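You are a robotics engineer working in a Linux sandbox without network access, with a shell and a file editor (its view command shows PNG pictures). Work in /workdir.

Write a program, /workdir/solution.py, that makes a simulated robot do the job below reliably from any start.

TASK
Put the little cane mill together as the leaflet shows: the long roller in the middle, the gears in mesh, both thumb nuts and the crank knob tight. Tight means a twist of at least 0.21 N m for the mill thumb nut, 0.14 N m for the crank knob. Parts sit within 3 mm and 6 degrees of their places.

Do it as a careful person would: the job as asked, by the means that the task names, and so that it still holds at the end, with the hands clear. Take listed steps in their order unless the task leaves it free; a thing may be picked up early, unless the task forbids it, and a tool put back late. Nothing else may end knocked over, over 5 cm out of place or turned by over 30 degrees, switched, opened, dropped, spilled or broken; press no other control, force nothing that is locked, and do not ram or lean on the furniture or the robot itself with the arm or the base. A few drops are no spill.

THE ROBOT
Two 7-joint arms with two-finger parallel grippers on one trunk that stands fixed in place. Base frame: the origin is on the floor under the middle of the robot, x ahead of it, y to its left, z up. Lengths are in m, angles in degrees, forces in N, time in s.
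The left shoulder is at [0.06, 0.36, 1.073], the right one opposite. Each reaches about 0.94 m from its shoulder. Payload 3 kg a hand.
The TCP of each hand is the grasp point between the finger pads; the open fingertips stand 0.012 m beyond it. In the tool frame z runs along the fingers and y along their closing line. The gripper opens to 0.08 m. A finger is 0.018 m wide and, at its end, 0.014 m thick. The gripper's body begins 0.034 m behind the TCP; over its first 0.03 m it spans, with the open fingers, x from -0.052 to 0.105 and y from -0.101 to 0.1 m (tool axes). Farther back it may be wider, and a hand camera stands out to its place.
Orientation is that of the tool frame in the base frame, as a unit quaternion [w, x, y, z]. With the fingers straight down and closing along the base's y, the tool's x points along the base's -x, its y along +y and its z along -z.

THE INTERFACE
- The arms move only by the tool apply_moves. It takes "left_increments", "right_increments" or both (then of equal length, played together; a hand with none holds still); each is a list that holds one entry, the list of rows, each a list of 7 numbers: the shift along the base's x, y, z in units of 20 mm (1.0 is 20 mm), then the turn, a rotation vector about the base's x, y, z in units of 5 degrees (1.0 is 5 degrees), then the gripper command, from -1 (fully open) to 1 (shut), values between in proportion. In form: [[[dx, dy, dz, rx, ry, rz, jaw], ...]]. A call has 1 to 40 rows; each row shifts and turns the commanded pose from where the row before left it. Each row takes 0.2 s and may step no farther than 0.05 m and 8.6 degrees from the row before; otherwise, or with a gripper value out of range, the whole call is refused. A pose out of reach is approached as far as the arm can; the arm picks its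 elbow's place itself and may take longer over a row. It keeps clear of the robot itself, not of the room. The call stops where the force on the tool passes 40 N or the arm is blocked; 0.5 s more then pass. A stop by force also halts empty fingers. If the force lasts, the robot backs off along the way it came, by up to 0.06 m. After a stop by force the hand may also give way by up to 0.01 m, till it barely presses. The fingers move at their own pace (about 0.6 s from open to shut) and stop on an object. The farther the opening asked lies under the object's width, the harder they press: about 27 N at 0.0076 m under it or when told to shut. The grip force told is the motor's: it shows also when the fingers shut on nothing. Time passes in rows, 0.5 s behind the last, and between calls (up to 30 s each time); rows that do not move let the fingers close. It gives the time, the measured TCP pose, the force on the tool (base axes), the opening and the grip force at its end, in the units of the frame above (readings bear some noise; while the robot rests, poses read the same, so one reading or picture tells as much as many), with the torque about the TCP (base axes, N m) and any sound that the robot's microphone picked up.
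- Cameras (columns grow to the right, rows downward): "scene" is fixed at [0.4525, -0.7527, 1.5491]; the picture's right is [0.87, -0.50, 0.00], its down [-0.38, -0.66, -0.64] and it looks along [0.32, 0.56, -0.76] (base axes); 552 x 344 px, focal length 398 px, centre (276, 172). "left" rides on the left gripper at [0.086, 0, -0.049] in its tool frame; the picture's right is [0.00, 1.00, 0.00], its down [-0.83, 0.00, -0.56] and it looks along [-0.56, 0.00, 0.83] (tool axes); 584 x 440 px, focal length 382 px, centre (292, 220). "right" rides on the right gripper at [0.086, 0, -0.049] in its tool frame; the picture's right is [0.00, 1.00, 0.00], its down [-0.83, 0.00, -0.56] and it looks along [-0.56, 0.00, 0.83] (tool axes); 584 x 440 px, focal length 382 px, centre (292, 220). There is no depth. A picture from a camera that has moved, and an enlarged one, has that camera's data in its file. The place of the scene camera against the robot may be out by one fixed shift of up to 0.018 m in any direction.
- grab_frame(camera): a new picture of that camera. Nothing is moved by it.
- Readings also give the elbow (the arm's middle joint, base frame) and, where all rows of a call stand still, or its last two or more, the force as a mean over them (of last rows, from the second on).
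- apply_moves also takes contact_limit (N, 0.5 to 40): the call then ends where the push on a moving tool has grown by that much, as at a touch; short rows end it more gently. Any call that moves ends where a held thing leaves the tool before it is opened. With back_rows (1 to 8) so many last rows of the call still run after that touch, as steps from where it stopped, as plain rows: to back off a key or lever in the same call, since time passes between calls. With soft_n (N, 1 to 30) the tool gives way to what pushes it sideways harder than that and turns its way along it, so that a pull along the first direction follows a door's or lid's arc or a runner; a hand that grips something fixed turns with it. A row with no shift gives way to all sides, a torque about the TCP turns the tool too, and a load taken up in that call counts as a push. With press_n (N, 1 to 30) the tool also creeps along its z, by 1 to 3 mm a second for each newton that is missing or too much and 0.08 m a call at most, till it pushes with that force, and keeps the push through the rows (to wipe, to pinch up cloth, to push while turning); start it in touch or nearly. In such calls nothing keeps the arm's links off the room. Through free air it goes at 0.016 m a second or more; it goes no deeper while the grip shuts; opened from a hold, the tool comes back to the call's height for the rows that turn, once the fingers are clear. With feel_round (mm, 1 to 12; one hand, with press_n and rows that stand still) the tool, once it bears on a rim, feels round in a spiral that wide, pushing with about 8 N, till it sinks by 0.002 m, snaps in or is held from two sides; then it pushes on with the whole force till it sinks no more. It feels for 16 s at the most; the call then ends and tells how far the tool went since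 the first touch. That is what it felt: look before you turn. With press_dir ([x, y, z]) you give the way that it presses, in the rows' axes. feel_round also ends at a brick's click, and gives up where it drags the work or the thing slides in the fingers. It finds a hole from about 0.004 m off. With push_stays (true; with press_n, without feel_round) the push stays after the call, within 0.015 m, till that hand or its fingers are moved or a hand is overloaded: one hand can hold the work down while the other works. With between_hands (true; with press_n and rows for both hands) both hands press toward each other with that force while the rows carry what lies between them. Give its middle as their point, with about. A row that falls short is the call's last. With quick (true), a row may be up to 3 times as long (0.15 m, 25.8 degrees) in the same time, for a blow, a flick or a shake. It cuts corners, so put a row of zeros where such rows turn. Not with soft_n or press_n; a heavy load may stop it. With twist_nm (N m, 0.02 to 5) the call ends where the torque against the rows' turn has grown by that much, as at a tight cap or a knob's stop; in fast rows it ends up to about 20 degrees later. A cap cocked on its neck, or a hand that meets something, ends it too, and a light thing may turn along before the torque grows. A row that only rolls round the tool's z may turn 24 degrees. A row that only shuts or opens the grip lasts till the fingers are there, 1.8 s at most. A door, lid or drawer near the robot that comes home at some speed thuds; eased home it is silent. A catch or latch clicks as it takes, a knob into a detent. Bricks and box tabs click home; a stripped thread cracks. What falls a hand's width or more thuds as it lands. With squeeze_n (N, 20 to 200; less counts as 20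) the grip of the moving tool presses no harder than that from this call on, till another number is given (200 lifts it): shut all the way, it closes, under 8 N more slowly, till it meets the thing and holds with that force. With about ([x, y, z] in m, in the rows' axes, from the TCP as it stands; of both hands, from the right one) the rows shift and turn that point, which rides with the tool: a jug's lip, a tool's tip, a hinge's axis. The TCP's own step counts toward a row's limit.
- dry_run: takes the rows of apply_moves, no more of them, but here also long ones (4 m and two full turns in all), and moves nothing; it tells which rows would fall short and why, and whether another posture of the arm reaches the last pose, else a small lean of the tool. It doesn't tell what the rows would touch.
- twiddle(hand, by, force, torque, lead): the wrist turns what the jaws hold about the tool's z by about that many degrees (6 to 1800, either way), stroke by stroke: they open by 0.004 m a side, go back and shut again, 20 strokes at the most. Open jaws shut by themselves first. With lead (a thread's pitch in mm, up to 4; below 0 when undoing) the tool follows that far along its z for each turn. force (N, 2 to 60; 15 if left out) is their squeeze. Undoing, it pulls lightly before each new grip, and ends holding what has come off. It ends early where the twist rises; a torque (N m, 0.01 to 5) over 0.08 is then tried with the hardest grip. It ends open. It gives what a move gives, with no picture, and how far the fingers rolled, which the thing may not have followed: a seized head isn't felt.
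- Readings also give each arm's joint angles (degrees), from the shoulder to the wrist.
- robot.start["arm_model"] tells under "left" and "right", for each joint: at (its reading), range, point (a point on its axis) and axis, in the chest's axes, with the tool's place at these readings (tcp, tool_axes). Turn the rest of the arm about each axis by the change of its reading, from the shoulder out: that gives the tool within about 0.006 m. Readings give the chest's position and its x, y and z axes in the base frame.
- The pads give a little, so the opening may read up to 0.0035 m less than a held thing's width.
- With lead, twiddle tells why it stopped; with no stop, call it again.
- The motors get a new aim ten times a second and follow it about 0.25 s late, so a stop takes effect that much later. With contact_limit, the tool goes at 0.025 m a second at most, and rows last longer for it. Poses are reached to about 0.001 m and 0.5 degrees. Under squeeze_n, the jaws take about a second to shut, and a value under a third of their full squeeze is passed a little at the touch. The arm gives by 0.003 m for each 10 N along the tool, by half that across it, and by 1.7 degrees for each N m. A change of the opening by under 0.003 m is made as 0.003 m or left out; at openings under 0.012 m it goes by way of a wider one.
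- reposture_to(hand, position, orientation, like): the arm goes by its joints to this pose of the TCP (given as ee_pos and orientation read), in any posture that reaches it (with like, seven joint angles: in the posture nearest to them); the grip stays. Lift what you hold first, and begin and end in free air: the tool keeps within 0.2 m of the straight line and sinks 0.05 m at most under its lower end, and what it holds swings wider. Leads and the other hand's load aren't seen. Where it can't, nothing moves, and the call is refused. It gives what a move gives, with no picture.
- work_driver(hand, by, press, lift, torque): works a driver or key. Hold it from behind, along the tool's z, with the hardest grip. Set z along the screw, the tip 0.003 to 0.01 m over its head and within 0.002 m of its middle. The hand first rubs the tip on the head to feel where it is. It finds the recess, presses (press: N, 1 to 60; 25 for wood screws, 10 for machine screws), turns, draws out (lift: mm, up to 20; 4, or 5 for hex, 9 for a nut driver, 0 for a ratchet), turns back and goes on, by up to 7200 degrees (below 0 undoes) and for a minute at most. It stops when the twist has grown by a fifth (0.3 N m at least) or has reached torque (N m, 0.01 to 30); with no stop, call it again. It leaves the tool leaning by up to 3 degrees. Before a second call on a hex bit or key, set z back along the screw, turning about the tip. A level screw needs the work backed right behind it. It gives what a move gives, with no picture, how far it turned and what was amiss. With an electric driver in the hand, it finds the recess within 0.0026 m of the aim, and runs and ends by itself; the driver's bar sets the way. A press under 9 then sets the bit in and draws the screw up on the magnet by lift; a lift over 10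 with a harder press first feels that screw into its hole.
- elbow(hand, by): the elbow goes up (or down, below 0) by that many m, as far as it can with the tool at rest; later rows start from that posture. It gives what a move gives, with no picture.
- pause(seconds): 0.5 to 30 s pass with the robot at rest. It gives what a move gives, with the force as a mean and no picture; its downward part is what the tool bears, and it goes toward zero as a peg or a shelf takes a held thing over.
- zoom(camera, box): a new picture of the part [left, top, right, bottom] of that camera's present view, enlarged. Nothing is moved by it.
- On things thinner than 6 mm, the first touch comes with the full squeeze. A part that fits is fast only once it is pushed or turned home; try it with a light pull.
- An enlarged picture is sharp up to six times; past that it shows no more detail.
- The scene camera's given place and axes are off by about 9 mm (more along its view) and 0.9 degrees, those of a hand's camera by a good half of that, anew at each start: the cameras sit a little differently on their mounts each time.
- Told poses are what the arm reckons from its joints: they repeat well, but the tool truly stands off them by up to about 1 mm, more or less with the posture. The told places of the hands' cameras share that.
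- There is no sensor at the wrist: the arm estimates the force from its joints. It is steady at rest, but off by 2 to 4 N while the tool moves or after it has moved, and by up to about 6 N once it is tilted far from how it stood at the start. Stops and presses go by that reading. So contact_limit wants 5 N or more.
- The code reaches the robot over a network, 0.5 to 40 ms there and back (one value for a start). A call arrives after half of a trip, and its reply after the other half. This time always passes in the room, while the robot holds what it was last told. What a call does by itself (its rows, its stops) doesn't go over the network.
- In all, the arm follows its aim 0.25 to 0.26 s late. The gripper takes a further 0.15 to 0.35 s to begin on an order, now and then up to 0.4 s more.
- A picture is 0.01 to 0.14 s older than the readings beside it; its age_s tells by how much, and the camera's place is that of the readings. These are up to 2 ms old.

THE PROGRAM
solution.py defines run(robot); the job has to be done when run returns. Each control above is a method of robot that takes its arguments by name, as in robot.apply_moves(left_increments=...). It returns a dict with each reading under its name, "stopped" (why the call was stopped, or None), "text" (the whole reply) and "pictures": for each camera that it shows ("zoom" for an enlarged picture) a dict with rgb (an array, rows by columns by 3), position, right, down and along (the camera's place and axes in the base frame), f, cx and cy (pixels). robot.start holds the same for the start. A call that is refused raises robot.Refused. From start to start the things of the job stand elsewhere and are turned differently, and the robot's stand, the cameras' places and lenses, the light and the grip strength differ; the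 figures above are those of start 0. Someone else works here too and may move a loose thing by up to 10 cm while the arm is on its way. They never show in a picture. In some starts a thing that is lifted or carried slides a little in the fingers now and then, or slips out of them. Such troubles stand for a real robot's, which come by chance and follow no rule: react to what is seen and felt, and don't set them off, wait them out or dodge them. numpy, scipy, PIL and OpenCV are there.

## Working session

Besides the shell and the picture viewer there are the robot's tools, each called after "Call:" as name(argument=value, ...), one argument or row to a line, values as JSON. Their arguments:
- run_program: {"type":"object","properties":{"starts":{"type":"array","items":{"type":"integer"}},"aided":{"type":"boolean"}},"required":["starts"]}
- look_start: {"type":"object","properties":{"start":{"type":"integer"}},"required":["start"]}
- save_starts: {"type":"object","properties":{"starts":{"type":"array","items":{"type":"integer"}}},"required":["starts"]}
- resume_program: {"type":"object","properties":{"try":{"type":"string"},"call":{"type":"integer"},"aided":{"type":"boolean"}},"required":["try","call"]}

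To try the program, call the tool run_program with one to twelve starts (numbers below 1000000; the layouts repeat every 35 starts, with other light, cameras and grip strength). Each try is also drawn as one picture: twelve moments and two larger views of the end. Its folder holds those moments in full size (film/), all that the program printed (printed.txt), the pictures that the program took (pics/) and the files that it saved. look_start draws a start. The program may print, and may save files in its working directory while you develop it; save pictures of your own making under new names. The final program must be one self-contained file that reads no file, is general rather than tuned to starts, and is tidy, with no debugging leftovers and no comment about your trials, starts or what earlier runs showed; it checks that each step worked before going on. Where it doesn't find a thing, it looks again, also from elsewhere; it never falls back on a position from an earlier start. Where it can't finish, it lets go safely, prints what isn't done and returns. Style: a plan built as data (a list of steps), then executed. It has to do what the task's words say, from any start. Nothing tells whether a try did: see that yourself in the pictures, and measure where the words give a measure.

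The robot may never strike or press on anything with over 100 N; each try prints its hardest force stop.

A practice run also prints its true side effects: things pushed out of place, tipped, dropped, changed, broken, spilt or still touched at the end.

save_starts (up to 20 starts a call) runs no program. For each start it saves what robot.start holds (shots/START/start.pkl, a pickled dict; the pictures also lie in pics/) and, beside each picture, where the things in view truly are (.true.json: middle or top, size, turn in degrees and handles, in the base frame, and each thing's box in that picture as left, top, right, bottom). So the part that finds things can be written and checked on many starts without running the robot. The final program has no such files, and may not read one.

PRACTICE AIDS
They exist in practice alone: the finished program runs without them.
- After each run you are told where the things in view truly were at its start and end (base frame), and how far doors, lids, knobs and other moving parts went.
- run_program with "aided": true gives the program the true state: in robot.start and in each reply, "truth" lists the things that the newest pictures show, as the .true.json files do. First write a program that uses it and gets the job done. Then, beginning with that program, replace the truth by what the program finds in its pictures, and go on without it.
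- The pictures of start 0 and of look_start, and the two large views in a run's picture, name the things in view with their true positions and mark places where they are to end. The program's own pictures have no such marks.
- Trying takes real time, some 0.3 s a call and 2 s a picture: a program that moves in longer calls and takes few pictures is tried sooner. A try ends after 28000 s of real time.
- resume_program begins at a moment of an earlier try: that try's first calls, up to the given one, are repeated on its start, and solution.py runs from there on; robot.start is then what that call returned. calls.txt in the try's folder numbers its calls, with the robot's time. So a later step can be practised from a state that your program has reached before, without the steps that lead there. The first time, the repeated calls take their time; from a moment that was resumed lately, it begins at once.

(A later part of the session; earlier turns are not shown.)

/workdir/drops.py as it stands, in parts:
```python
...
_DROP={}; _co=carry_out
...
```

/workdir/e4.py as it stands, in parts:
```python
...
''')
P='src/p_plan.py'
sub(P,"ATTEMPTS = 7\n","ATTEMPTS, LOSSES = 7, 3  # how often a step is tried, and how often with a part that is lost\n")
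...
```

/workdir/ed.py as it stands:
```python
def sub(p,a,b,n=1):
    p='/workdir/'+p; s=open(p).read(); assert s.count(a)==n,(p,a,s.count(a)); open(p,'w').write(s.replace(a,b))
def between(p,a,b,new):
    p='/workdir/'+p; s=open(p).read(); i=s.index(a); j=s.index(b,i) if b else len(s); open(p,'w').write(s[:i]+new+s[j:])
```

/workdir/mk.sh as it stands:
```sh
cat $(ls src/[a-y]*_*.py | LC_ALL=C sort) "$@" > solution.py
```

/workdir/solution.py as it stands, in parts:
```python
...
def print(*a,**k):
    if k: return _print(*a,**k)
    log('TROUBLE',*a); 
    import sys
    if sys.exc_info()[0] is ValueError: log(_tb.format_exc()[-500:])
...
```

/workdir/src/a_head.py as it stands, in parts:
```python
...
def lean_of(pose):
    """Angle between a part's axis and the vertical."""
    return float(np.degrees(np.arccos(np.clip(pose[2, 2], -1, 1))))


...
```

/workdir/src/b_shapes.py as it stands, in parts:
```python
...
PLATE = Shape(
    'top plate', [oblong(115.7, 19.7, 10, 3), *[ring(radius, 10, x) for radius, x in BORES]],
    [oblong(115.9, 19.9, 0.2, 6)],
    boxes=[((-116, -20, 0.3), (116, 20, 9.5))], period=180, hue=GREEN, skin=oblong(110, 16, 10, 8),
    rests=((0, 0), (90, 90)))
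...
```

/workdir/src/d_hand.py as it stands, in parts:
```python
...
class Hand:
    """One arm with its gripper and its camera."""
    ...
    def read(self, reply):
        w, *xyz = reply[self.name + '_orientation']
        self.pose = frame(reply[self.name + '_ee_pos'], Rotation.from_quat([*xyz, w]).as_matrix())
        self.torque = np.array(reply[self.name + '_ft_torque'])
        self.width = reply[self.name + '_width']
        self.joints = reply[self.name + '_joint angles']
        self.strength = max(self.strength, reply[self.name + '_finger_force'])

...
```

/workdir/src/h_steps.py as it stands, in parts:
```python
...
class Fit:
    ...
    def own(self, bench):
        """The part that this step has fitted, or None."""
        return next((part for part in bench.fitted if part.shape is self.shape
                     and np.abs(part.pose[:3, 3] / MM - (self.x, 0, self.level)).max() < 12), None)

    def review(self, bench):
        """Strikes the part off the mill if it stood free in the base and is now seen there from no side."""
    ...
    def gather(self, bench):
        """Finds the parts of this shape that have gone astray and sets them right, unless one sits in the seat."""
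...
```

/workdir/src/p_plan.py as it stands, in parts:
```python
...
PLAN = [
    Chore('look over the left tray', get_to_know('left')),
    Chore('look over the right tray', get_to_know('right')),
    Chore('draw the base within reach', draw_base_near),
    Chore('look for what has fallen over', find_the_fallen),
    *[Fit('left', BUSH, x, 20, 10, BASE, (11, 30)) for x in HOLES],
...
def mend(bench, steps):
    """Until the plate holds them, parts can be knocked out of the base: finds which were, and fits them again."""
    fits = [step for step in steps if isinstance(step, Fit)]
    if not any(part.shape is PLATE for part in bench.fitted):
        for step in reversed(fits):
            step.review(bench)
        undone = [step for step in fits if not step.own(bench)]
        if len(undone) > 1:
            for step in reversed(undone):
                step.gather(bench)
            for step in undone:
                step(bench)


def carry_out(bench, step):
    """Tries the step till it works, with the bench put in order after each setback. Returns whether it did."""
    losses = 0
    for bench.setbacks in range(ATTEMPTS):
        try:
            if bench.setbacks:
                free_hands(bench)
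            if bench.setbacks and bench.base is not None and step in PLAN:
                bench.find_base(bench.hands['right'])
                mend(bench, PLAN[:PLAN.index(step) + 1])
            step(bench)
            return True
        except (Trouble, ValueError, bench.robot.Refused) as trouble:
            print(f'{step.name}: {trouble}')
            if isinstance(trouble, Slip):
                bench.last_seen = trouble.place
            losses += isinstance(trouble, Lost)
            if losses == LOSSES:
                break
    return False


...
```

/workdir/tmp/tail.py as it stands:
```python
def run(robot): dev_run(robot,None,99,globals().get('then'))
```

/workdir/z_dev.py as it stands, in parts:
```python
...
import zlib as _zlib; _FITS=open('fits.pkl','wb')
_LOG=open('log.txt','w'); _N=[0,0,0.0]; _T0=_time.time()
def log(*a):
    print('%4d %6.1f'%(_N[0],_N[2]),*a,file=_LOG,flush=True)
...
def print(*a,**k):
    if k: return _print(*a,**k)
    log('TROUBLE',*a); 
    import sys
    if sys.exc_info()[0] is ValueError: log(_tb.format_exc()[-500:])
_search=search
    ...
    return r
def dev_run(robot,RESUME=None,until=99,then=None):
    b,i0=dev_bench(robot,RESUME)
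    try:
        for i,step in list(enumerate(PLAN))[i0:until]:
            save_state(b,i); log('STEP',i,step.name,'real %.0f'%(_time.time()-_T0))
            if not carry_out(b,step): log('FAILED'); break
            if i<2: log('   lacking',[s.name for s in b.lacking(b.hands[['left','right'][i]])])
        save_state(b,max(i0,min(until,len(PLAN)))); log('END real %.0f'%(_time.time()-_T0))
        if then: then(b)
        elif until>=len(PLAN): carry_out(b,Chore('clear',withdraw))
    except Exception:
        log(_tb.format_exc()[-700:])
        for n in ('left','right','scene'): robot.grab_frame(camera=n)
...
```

View /workdir/tmp/m.png

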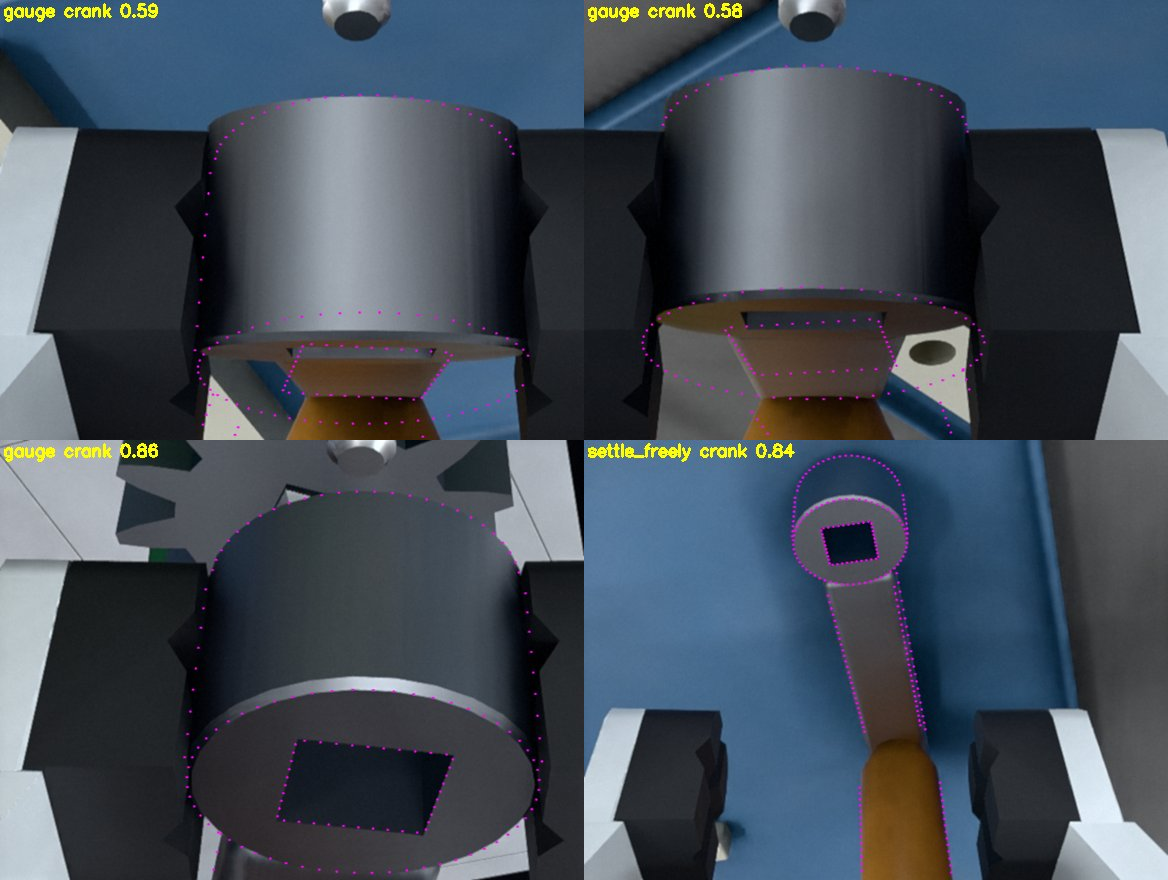

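```bash
cd /workdir; cat drops.py | cut -c1-200; cat multi.sh | cut -c1-220
```

```text
# dev only: the jaws are opened on purpose during a carry, to practise the recovery
GROUPS=[(4,5,6,13,14,15),(7,8,9),(10,11,12),(16,18,20,21,22),(23,24)]; P_DROP=0.45
_DROP={}; _co=carry_out
def carry_out(b,step):
    if not _DROP:
        r=np.random.default_rng(_zlib.crc32(b.robot.start['pictures']['scene']['rgb'].tobytes()))
        _DROP['at']={int(r.choice(g)):(r.uniform(0.1,.85)) for g in GROUPS if r.random()<P_DROP and _zlib.crc32(b.robot.start['pictures']['scene']['rgb'].tobytes()) not in [1107640886, 3862104968]}; l
    _DROP['now']=_DROP['at'].pop(PLAN.index(step),None) if step in PLAN else None
    return _co(b,step)
_hi=Hand.home_in
def _home(s,*w,**k):
    st=[f.name for f in _tb.extract_stack()]
    if s.held and _DROP.get('now') is not None and st[-3:-1]==['__call__','travel']:
        poses=[s.aim]
        for p in w:
            if not np.allclose(poses[-1],p,atol=1e-5): poses+=s.stations(poses[-1],p,.04,8)
        n=int(_DROP['now']*len(poses)); _DROP['now']=None
        s.play(poses[1:n+1]); lost=s.load; s.held=None; log('DROP',lost.shape.name,ps(lost.pose)); s.jaws(s.width+.006); s.jaws(0.001); raise Slip(lost)
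    return _hi(s,*w,**k)
Hand.home_in=_home
# sh multi.sh RUN_startN:step:until[:call] ... : one dev build that resumes whichever of these its start time matches
python3 - "$@" <<'P'
import sys,re,pickle
opts=[]
for a in sys.argv[1:]:
    run,step,until,*call=a.split(':'); n=int(call[0]) if call else pickle.load(open(f'runs/{run}/s%02d.pkl'%int(step),'rb'))['n']
    t=float(re.search(r'^%d (\S+) s'%n,open(f'runs/{run}/calls.txt').read(),re.M).group(1))
    print(run,'call',n,t); opts.append((t,run,int(step),int(until),call and n))
open('tmp/tail.py','w').write(open('extra.py').read()+f'''
LIMIT=900
_db=dev_bench
def dev_bench(robot,R):
    b,i=_db(robot,R)
    if CASE[4]:
        _N[0]=CASE[4]; gone=b.known(PLAN[i].shape) if isinstance(PLAN[i],Fit) else []
        for h in b.hands.values(): h.read(robot.start); h.aim=h.pose; h.opening=h.width
        for t in gone: b.forget(t)
    return b,i
def run(robot):
    global CASE
    CASE=min({opts},key=lambda o:abs(o[0]-robot.start['t']))
    dev_run(robot,CASE[1:3],CASE[3],globals().get('then'))
''')
P
sh mk.sh z_dev.py tmp/tail.py && python3 -c "import ast;ast.parse(open('solution.py').read())"
```

```bash
cd /workdir && python3 - <<'E'
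from ed import sub
sub('src/p_plan.py',"        except (Trouble, ValueError, bench.robot.Refused) as trouble:","        except Exception as trouble:")
sub('z_dev.py',"if sys.exc_info()[0] is ValueError:","if sys.exc_info()[0] and not issubclass(sys.exc_info()[0],Trouble):")
d=open('drops.py').read()
tail=d[d.index('_hi=Hand.home_in'):]
open('extra.py','w').write('''_DROP={'at':{10:0.45,7:0.4}}; _co=carry_out
def carry_out(b,step):
    _DROP['now']=_DROP['at'].pop(PLAN.index(step),None) if step in PLAN else None
    return _co(b,step)
_wt=ways_to_take
def ways_to_take(b,t,sw):
    r=_wt(b,t,sw) if abs(sw)>=35 or lean_of(t.pose)<45 else []
    if r: log('   ways',sw,len(r))
    return r
'''+tail)
E
sh multi.sh 059_start37:23:24 059_start47:10:11 059_start48:7:8
```

```text
059_start37 call 1027 1753.2
059_start47 call 271 353.5
059_start48 call 210 287.7
```

Call:
resume_program(
  try="059_start47",
  call=271,
)

```text
start 47: the program ran to its end; ended at 436 s after 55 calls; force stops 0; side effects: none; picture: runs/061_start47/film.png
truly, at the start (base frame, m): cane mill base middle [0.771, 0.011, 0.799], turned -91.0 degrees; mill bush middle [0.77, 0.391, 0.743], turned -86.0 degrees; mill bush middle [0.711, 0.387, 0.743], turned -86.0 degrees; short mill roller middle [0.85, 0.396, 0.797], turned -86.0 degrees; mill gear middle [0.641, 0.382, 0.741], turned -86.0 degrees; mill bush middle [0.792, 0.337, 0.743], turned 104.0 degrees; mill bush middle [0.716, 0.302, 0.743], turned -86.0 degrees; long mill roller middle [0.861, 0.226, 0.81], turned -86.0 degrees; mill gear middle [0.646, 0.298, 0.741], turned -86.0 degrees; mill bush middle [0.781, 0.221, 0.743], turned -86.0 degrees; mill bush middle [0.721, 0.217, 0.743], turned -86.0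 degrees; short mill roller middle [0.856, 0.311, 0.797], turned -86.0 degrees; mill gear middle [0.652, 0.213, 0.741], turned -86.0 degrees; mill spacer middle [0.848, -0.353, 0.78], turned -98.0 degrees; mill spacer middle [0.84, -0.412, 0.78], turned -98.0 degrees; mill top plate middle [0.728, -0.29, 0.747], turned -98.0 degrees
truly, at the end (base frame, m): cane mill base middle [0.714, 0.018, 0.799], turned -61.0 degrees; mill bush middle [0.721, 0.021, 0.759], turned -134.0 degrees; mill bush middle [0.711, 0.387, 0.743], turned -86.0 degrees; short mill roller middle [0.742, -0.015, 0.813], turned -105.0 degrees; mill gear middle [0.641, 0.382, 0.741], turned -86.0 degrees; mill bush middle [0.741, -0.015, 0.759], turned 43.0 degrees; mill bush middle [0.716, 0.302, 0.743], turned -86.0 degrees; long mill roller middle [0.72, 0.021, 0.826], turned -60.0 degrees; mill gear middle [0.646, 0.298, 0.741], turned -86.0 degrees; mill bush middle [0.781, 0.221, 0.743], turned -86.0 degrees; mill bush middle [0.7, 0.059, 0.759], turned -103.0 degrees; short mill roller middle [0.7, 0.059, 0.813], turned -106.0 degrees; mill gear middle [0.652, 0.213, 0.741], turned -86.0 degrees; mill spacer middle [0.848, -0.353, 0.78], turned -98.0 degrees; mill spacer middle [0.769, -0.065, 0.794], turned -27.0 degrees; mill top plate middle [0.728, -0.29, 0.747], turned -98.0 degrees
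```

Call:
resume_program(
  try="059_start48",
  call=210,
)

```text
start 48: the program ran to its end; ended at 795 s after 328 calls; force stops 1, the hardest at 40 N; side effects: none; picture: runs/062_start48/film.png
truly, at the start (base frame, m): cane mill base middle [0.782, 0.017, 0.799], turned -86.0 degrees; mill bush middle [0.78, 0.385, 0.743], turned -90.0 degrees; mill bush middle [0.72, 0.385, 0.743], turned -90.0 degrees; short mill roller middle [0.86, 0.385, 0.797], turned -90.0 degrees; mill gear middle [0.65, 0.385, 0.741], turned -90.0 degrees; mill bush middle [0.78, 0.3, 0.743], turned -90.0 degrees; mill bush middle [0.758, 0.342, 0.743], turned 180.0 degrees; long mill roller middle [0.86, 0.215, 0.81], turned -90.0 degrees; mill gear middle [0.65, 0.3, 0.741], turned -90.0 degrees; mill bush middle [0.78, 0.215, 0.743], turned -90.0 degrees; mill bush middle [0.72, 0.215, 0.743], turned -90.0 degrees; short mill roller middle [0.86, 0.3, 0.797], turned -90.0 degrees; mill gear middle [0.65, 0.215, 0.741], turned -90.0 degrees; mill spacer middle [0.878, -0.312, 0.78], turned -86.0 degrees; mill spacer middle [0.882, -0.372, 0.78], turned -86.0 degrees; mill top plate middle [0.748, -0.276, 0.747], turned -86.0 degrees
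truly, at the end (base frame, m): cane mill base middle [0.692, 0.017, 0.799], turned -40.0 degrees; mill bush middle [0.78, 0.385, 0.743], turned -90.0 degrees; mill bush middle [0.665, 0.051, 0.759], turned -112.0 degrees; short mill roller middle [0.731, -0.003, 0.813], turned -116.0 degrees; mill gear middle [0.65, 0.385, 0.741], turned -90.0 degrees; mill bush middle [0.78, 0.3, 0.743], turned -90.0 degrees; mill bush middle [0.758, 0.342, 0.743], turned 180.0 degrees; long mill roller middle [0.86, 0.215, 0.81], turned -90.0 degrees; mill gear middle [0.65, 0.3, 0.741], turned -90.0 degrees; mill bush middle [0.697, 0.022, 0.759], turned -100.0 degrees; short mill roller middle [0.86, 0.3, 0.797], turned -90.0 degrees; mill gear middle [0.65, 0.215, 0.741], turned -90.0 degrees; mill spacer middle [0.878, -0.312, 0.78], turned -86.0 degrees; mill spacer middle [0.882, -0.372, 0.78], turned -86.0 degrees; mill top plate middle [0.748, -0.276, 0.747], turned -86.0 degrees; mill crank middle [0.811, -0.208, 0.766], turned -86.0 degrees
```

Call:
resume_program(
  try="059_start37",
  call=1027,
)

```text
start 37: the program ran to its end; ended at 1753 s after 0 calls; force stops 1, the hardest at 40 N; side effects: none; picture: runs/063_start37/film.png
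truly, at the start (base frame, m): cane mill base middle [0.799, -0.103, 0.799], turned -172.0 degrees; mill bush middle [0.778, 0.279, 0.743], turned -91.0 degrees; mill bush middle [0.718, 0.279, 0.743], turned -91.0 degrees; short mill roller middle [0.858, 0.278, 0.797], turned -91.0 degrees; mill gear middle [0.648, 0.28, 0.741], turned -91.0 degrees; mill bush middle [0.775, 0.164, 0.743], turned 145.0 degrees; mill bush middle [0.722, 0.168, 0.743], turned -36.0 degrees; long mill roller middle [0.856, 0.108, 0.81], turned -91.0 degrees; mill gear middle [0.647, 0.195, 0.741], turned -91.0 degrees; mill bush middle [0.791, 0.115, 0.743], turned -101.0 degrees; mill bush middle [0.716, 0.109, 0.743], turned -91.0 degrees; short mill roller middle [0.857, 0.193, 0.797], turned -91.0 degrees; mill gear middle [0.646, 0.11, 0.741], turned -91.0 degrees; mill spacer middle [0.89, -0.395, 0.78], turned -73.0 degrees; mill spacer middle [0.907, -0.452, 0.78], turned -73.0 degrees; mill top plate middle [0.755, -0.389, 0.747], turned -73.0 degrees
truly, at the end (base frame, m): cane mill base middle [0.682, -0.04, 0.799], turned 165.0 degrees; mill bush middle [0.639, -0.037, 0.849], turned -120.0 degrees; mill bush middle [0.68, -0.048, 0.849], turned -106.0 degrees; short mill roller middle [0.721, -0.06, 0.813], turned -120.0 degrees; mill gear middle [0.639, -0.037, 0.865], turned -115.0 degrees; mill bush middle [0.639, -0.037, 0.759], turned 133.0 degrees; mill bush middle [0.721, -0.06, 0.759], turned -36.0 degrees; long mill roller middle [0.68, -0.048, 0.826], turned 163.0 degrees; mill gear middle [0.721, -0.06, 0.865], turned -120.0 degrees; mill bush middle [0.68, -0.048, 0.759], turned -120.0 degrees; mill bush middle [0.721, -0.06, 0.849], turned -121.0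 degrees; short mill roller middle [0.639, -0.037, 0.813], turned -120.0 degrees; mill gear middle [0.68, -0.048, 0.865], turned -109.0 degrees; mill spacer middle [0.776, -0.074, 0.794], turned -59.0 degrees; mill spacer middle [0.584, -0.022, 0.794], turned -42.0 degrees; mill top plate middle [0.68, -0.048, 0.845], turned -15.0 degrees
```

```bash
cd /workdir; for r in 061_start47 062_start48 063_start37; do echo "== $r"; grep -E "TROUBLE|FAILED|END|found|DROP |ways|set down|Error|grip|force|stopped" runs/$r/log.txt | cut -c1-170 | head -30; done; cat runs/063_start37/log.txt | head; cat runs/063_start37/printed.txt | head
```

```text
== 061_start47
 288  375.3    grip w 19.5 F 45 [839.8 -412.5 827.1 y-5 t10] J 6 56 -14 73 16 43 -7
 290  380.7 DROP spacer [769.4 -67.3 880.9 y58.8 l0.1]
 292  383.7 TROUBLE fit the spacer at -100 mm, 18 mm up: the spacer slipped out of the fingers
 326  435.7    found spacer [770.1 -66.0 747.5 y116.9 l0.0] real 204
 326  435.7 END real 204
== 062_start48
 226  303.8    grip w 9.5 F 45 [861.5 386.8 856.1 y-0 t12] J -4 56 2 68 -2 44 -1
 229  309.8 DROP short roller [733.1 -2.5 825.0 y-24.7 l0.5]
 231  312.2 TROUBLE fit the short roller at -42 mm, 22 mm up: the short roller slipped out of the fingers
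 272  401.7    found short roller [730.5 -2.7 752.1 y154.2 l0.0] real 199
 398  585.0    found bush None real 347
 513  748.8    found bush None real 488
 515  758.2    ! apply_moves {} stopped in row 28 (left hand): the force on the tool passed its limit at 40 
 515  758.2    short of [729.1 -3.2 795.4 y-160 t10] strain 0.96 from [769.8 557.7 961.1 y-0 t2] at [732.8 -2.1 841.0 y-160 t10] [   8.   68.   37.   53.  -28.   74. -124
 515  758.2 TROUBLE fit the short roller at -42 mm, 22 mm up: the left hand did not get where it was sent
 538  795.1 END real 511
== 063_start37
1027    0.0    ways 35 30
1027    0.0 TROUBLE fit the crank at +0 mm, 142 mm up: real time
    if _time.time()-_T0>LIMIT and n!='grab_frame': raise TimeoutError('real time')
TimeoutError: real time
1027    0.0 TROUBLE fit the crank at +0 mm, 142 mm up: real time
    if _time.time()-_T0>LIMIT and n!='grab_frame': raise TimeoutError('real time')
TimeoutError: real time
1027    0.0 TROUBLE fit the crank at +0 mm, 142 mm up: real time
    if _time.time()-_T0>LIMIT and n!='grab_frame': raise TimeoutError('real time')
TimeoutError: real time
1027    0.0 TROUBLE fit the crank at +0 mm, 142 mm up: real time
    if _time.time()-_T0>LIMIT and n!='grab_frame': raise TimeoutError('real time')
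TimeoutError: real time
1027    0.0 TROUBLE fit the crank at +0 mm, 142 mm up: real time
    if _time.time()-_T0>LIMIT and n!='grab_frame': raise TimeoutError('real time')
TimeoutError: real time
1027    0.0 TROUBLE fit the crank at +0 mm, 142 mm up: real time
    if _time.time()-_T0>LIMIT and n!='grab_frame': raise TimeoutError('real time')
TimeoutError: real time
1027    0.0 TROUBLE fit the crank at +0 mm, 142 mm up: real time
    if _time.time()-_T0>LIMIT and n!='grab_frame': raise TimeoutError('real time')
TimeoutError: real time
1027    0.0 FAILED
1027    0.0 END real 1329
1027    0.0 STEP 23 fit the crank at +0 mm, 142 mm up real 1328
1027    0.0    ways 35 30
1027    0.0 TROUBLE fit the crank at +0 mm, 142 mm up: real time
1027    0.0 ^^^^^^^^^^^^^^^^^^^^^^^^^^^^^^^^^^^^^^^^^^^
  File "solution.py", line 822, in go
    return self.play(poses[1:], **options)
           ~~~~~~~~~^^^^^^^^^^^^^^^^^^^^^^
  File "solution.py", line 793, in play
    reply = self.robot.apply_moves(**self.rows(way), **options)
  File "solution.py", line 2258, in g
```

```bash
cd /workdir && python3 - <<'E'
from ed import sub, between
sub('src/p_plan.py','''    """Until the plate holds them, parts can be knocked out of the base: finds which were, and fits them again."""
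    fits = [step for step in steps if isinstance(step, Fit)]
    if not any(part.shape is PLATE for part in bench.fitted):
        for step in reversed(fits):
            step.review(bench)
        undone = [step for step in fits if not step.own(bench)]
        if len(undone) > 1:
            for step in reversed(undone):
                step.gather(bench)
            for step in undone:
                step(bench)
''','''    """Until the plate holds them, parts can be knocked out of the base.

    Finds which were, from the top down since each hides those under it, and fits them again.
    """
    fits = [step for step in steps if isinstance(step, Fit)]
    for step in reversed(fits):
        if any(part.shape is PLATE for part in bench.fitted):
            return
        step.review(bench)
        if not step.own(bench):
            step.gather(bench)
    for step in fits:
        step(bench)
''')
sub('z_dev.py',"_T0=_time.time()\n","_T0=_time.time()\n",1)
sub('z_dev.py',"def dev_run(robot,RESUME=None,until=99,then=None):\n","def dev_run(robot,RESUME=None,until=99,then=None):\n    global _T0; _T0=_time.time()\n")
s=open('extra.py').read().replace("{10:0.45,7:0.4}","{10:0.25,7:0.4,12:0.97}")
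open('extra.py','w').write(s)
E
grep -n "def review" -A14 src/h_steps.py | head -3; sh multi.sh 059_start37:23:24 059_start47:10:11 059_start48:7:9; grep -E "STEP 1[23]|lower|gauge" runs/059_start48/log.txt | awk '/STEP 12/{f=1} /STEP 13/{f=0} f' | cut -c1-150
```

```text
54:    def review(self, bench):
55-        """Strikes the part off the mill if it stood free in the base and is now seen there from no side."""
56-        hand, part = bench.hands[self.hand], self.own(bench)
059_start37 call 1027 1753.2
059_start47 call 271 353.5
059_start48 call 210 287.7
 351  480.6 STEP 12 fit the top plate at +0 mm, 110 mm up real 469
 372  504.1    fit gauge top plate 0.86 d [0.4 0.8 0.1] [0.2 0.  0.2] [698.4 23.3 910.8 y-39.7 l0.4]
 372  504.1    fit gauge top plate 0.86 d [0.4 0.8 0.1] [0.2 0.  0.2] [698.4 23.3 910.8 y-39.7 l0.4]
 376  513.0    lower short 0.1 dxy [0.6 0.3] dF [ 2.2  0.4 -0.1] [723.0 2.6 854.0 y-40 t0]
```

Call:
resume_program(
  try="059_start48",
  call=210,
)

```text
start 48: the program ran to its end; ended at 415 s after 76 calls; force stops 0; side effects: none; picture: runs/064_start48/film.png
truly, at the start (base frame, m): cane mill base middle [0.782, 0.017, 0.799], turned -86.0 degrees; mill bush middle [0.78, 0.385, 0.743], turned -90.0 degrees; mill bush middle [0.72, 0.385, 0.743], turned -90.0 degrees; short mill roller middle [0.86, 0.385, 0.797], turned -90.0 degrees; mill gear middle [0.65, 0.385, 0.741], turned -90.0 degrees; mill bush middle [0.78, 0.3, 0.743], turned -90.0 degrees; mill bush middle [0.758, 0.342, 0.743], turned 180.0 degrees; long mill roller middle [0.86, 0.215, 0.81], turned -90.0 degrees; mill gear middle [0.65, 0.3, 0.741], turned -90.0 degrees; mill bush middle [0.78, 0.215, 0.743], turned -90.0 degrees; mill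 bush middle [0.72, 0.215, 0.743], turned -90.0 degrees; short mill roller middle [0.86, 0.3, 0.797], turned -90.0 degrees; mill gear middle [0.65, 0.215, 0.741], turned -90.0 degrees; mill spacer middle [0.878, -0.312, 0.78], turned -86.0 degrees; mill spacer middle [0.882, -0.372, 0.78], turned -86.0 degrees; mill top plate middle [0.748, -0.276, 0.747], turned -86.0 degrees
truly, at the end (base frame, m): cane mill base middle [0.692, 0.017, 0.799], turned -40.0 degrees; mill bush middle [0.78, 0.385, 0.743], turned -90.0 degrees; mill bush middle [0.665, 0.051, 0.759], turned -112.0 degrees; short mill roller middle [0.73, -0.005, 0.813], turned -115.0 degrees; mill gear middle [0.65, 0.385, 0.741], turned -90.0 degrees; mill bush middle [0.78, 0.3, 0.743], turned -90.0 degrees; mill bush middle [0.758, 0.342, 0.743], turned 180.0 degrees; long mill roller middle [0.86, 0.215, 0.81], turned -90.0 degrees; mill gear middle [0.65, 0.3, 0.741], turned -90.0 degrees; mill bush middle [0.697, 0.022, 0.759], turned -100.0 degrees; mill bush middle [0.73, -0.005, 0.759], turned -115.0 degrees; short mill roller middle [0.665, 0.051, 0.813], turned -115.0 degrees; mill gear middle [0.65, 0.215, 0.741], turned -90.0 degrees; mill spacer middle [0.878, -0.312, 0.78], turned -86.0 degrees; mill spacer middle [0.882, -0.372, 0.78], turned -86.0 degrees; mill top plate middle [0.748, -0.276, 0.747], turned -86.0 degrees
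```

Call:
resume_program(
  try="059_start47",
  call=271,
)

```text
start 47: the program ran to its end; ended at 437 s after 57 calls; force stops 0; side effects: none; picture: runs/065_start47/film.png
truly, at the start (base frame, m): cane mill base middle [0.771, 0.011, 0.799], turned -91.0 degrees; mill bush middle [0.77, 0.391, 0.743], turned -86.0 degrees; mill bush middle [0.711, 0.387, 0.743], turned -86.0 degrees; short mill roller middle [0.85, 0.396, 0.797], turned -86.0 degrees; mill gear middle [0.641, 0.382, 0.741], turned -86.0 degrees; mill bush middle [0.792, 0.337, 0.743], turned 104.0 degrees; mill bush middle [0.716, 0.302, 0.743], turned -86.0 degrees; long mill roller middle [0.861, 0.226, 0.81], turned -86.0 degrees; mill gear middle [0.646, 0.298, 0.741], turned -86.0 degrees; mill bush middle [0.781, 0.221, 0.743], turned -86.0 degrees; mill bush middle [0.721, 0.217, 0.743], turned -86.0 degrees; short mill roller middle [0.856, 0.311, 0.797], turned -86.0 degrees; mill gear middle [0.652, 0.213, 0.741], turned -86.0 degrees; mill spacer middle [0.848, -0.353, 0.78], turned -98.0 degrees; mill spacer middle [0.84, -0.412, 0.78], turned -98.0 degrees; mill top plate middle [0.728, -0.29, 0.747], turned -98.0 degrees
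truly, at the end (base frame, m): cane mill base middle [0.714, 0.018, 0.799], turned -61.0 degrees; mill bush middle [0.711, 0.387, 0.743], turned -86.0 degrees; short mill roller middle [0.742, -0.015, 0.813], turned -105.0 degrees; mill gear middle [0.641, 0.382, 0.741], turned -86.0 degrees; mill bush middle [0.716, 0.302, 0.743], turned -86.0 degrees; long mill roller middle [0.72, 0.021, 0.826], turned -60.0 degrees; mill gear middle [0.646, 0.298, 0.741], turned -86.0 degrees; mill bush middle [0.781, 0.221, 0.743], turned -86.0 degrees; short mill roller middle [0.7, 0.059, 0.813], turned -106.0 degrees; mill gear middle [0.652, 0.213, 0.741], turned -86.0 degrees; mill spacer middle [0.848, -0.353, 0.78], turned -98.0 degrees; mill spacer middle [0.769, -0.065, 0.794], turned -30.0 degrees; mill top plate middle [0.728, -0.29, 0.747], turned -98.0 degrees; mill crank middle [0.804, -0.237, 0.766], turned -98.0 degrees; mill thumb nut middle [0.656, -0.194, 0.741], turned -98.0 degrees; mill thumb nut middle [0.644, -0.279, 0.741], turned -98.0 degrees
```

Call:
resume_program(
  try="059_start37",
  call=1027,
)

```text
start 37: the program ran to its end; ended at 1841 s after 57 calls; force stops 0; side effects: none; picture: runs/066_start37/film.png
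truly, at the start (base frame, m): cane mill base middle [0.799, -0.103, 0.799], turned -172.0 degrees; mill bush middle [0.778, 0.279, 0.743], turned -91.0 degrees; mill bush middle [0.718, 0.279, 0.743], turned -91.0 degrees; short mill roller middle [0.858, 0.278, 0.797], turned -91.0 degrees; mill gear middle [0.648, 0.28, 0.741], turned -91.0 degrees; mill bush middle [0.775, 0.164, 0.743], turned 145.0 degrees; mill bush middle [0.722, 0.168, 0.743], turned -36.0 degrees; long mill roller middle [0.856, 0.108, 0.81], turned -91.0 degrees; mill gear middle [0.647, 0.195, 0.741], turned -91.0 degrees; mill bush middle [0.791, 0.115, 0.743], turned -101.0 degrees; mill bush middle [0.716, 0.109, 0.743], turned -91.0 degrees; short mill roller middle [0.857, 0.193, 0.797], turned -91.0 degrees; mill gear middle [0.646, 0.11, 0.741], turned -91.0 degrees; mill spacer middle [0.89, -0.395, 0.78], turned -73.0 degrees; mill spacer middle [0.907, -0.452, 0.78], turned -73.0 degrees; mill top plate middle [0.755, -0.389, 0.747], turned -73.0 degrees
truly, at the end (base frame, m): cane mill base middle [0.682, -0.04, 0.799], turned 165.0 degrees; mill bush middle [0.639, -0.037, 0.849], turned -120.0 degrees; mill bush middle [0.68, -0.048, 0.849], turned -104.0 degrees; short mill roller middle [0.721, -0.06, 0.813], turned -120.0 degrees; mill gear middle [0.639, -0.037, 0.865], turned -115.0 degrees; long mill roller middle [0.68, -0.048, 0.826], turned 163.0 degrees; mill gear middle [0.721, -0.06, 0.865], turned -120.0 degrees; mill bush middle [0.721, -0.06, 0.849], turned -121.0 degrees; short mill roller middle [0.639, -0.037, 0.813], turned -120.0 degrees; mill gear middle [0.681, -0.048, 0.865], turned -107.0 degrees; mill spacer middle [0.776, -0.074, 0.794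], turned -59.0 degrees; mill spacer middle [0.584, -0.022, 0.794], turned -42.0 degrees; mill top plate middle [0.68, -0.048, 0.845], turned -15.0 degrees; mill crank middle [0.692, -0.011, 0.902], turned 73.0 degrees; mill thumb nut middle [0.776, -0.074, 0.857], turned -89.0 degrees; mill thumb nut middle [0.583, -0.022, 0.857], turned -76.0 degrees
```

```bash
cd /workdir; for r in 064_start48 065_start47 066_start37; do echo "== $r"; grep -E "TROUBLE|FAILED|END|found|DROP |ways|set down|Error|grip|force|stopped" runs/$r/log.txt | cut -c1-150 | head -30; done; for r in 061_start47 065_start47; do awk '/found/{f=1} f' runs/$r/log.txt | head -3 | cut -c1-120; done
```

```text
== 064_start48
 224  302.5    grip w 9.5 F 45 [861.1 385.9 856.2 y-0 t12] J -4 55 2 68 -2 44 -1
 227  308.8 DROP short roller [732.2 -3.2 823.3 y-25.1 l0.4]
 229  311.2 TROUBLE fit the short roller at -42 mm, 22 mm up: the short roller slipped out of the fingers
 248  369.9    found short roller [729.5 -3.7 752.5 y154.8 l0.0] real 75
 273  397.8    grip w 9.5 F 46 [861.4 301.4 856.3 y0 t12] J 1 56 4 67 -6 46 8
 286  415.0 END real 103
== 065_start47
 288  375.5    grip w 19.5 F 45 [840.5 -412.1 826.5 y-5 t10] J 7 57 -15 72 17 44 -7
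 290  380.1 DROP spacer [769.4 -66.1 879.5 y58.7 l0.4]
 292  382.3 TROUBLE fit the spacer at -100 mm, 18 mm up: the spacer slipped out of the fingers
 317  419.7    found spacer [770.2 -65.8 747.7 y0.0 l0.0] real 50
 328  436.5 END real 60
== 066_start37
1027    0.0    ways 35 30
1039 1770.3    grip w 20.3 F 21 [793.3 -269.6 756.2 y109 t47] J 35 63 -29 82 -37 37 -60
1040 1771.6    set down right from [793.1 -269.4 786.5 y109 t47] to [673.7 -450.1 733.7 y90.0 l0.0] [670.4 -376.1 783.0 y-0 t24] 0.0
1057 1804.6    found crank [671.9 -451.4 734.2 y90.5 l5.5] real 40
1073 1825.8    grip w 23.0 F 21 [671.9 -450.8 749.1 y90 t6] J 8 43 -15 110 10 28 -102
1084 1841.4 END real 61
 326  435.7    found spacer [770.1 -66.0 747.5 y116.9 l0.0] real 204
 326  435.7 END real 204
 317  419.7    found spacer [770.2 -65.8 747.7 y0.0 l0.0] real 50
 320  428.7    fit settle_freely long roller 0.91 d [0.5 1.4 1.2] [ 0.3  0.1 -0.2] [721.9 20.7 751.3 y29.1 l0.4]
 320  428.7    fit settle_freely long roller 0.91 d [-0.  0.  0.] [-0. -0. -0.] [721.9 20.7 751.3 y29.1 l0.4]
```

```bash
cd /workdir; : > extra.py; sh mk.sh && python3 -c "
import solution; print(len(solution.PLAN))" && grep -c "" solution.py && grep -n -E "open\(|pickle|truth|import " solution.py; tail -22 solution.py; rm -rf __pycache__
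```

```text
26
2243
7:import itertools
8:from dataclasses import dataclass, field
10:import cv2
11:import numpy as np
12:from scipy.optimize import least_squares
13:from scipy.spatial import cKDTree
14:from scipy.spatial.transform import Rotation
                bench.last_seen = trouble.place
            losses += isinstance(trouble, Lost)
            if losses == LOSSES:
                break
    return False


def withdraw(bench):
    free_hands(bench)
    for hand in bench.hands.values():
        bench.park(hand)


def run(robot):
    bench = Bench(robot)
    to_do = list(PLAN)
    while to_do and carry_out(bench, to_do[0]):
        to_do.pop(0)
    last = Chore('take the hands clear', withdraw)
    if not carry_out(bench, last):
        to_do.append(last)
    print('Not done: ' + '; '.join(step.name for step in to_do) if to_do else 'The mill is put together.')
```

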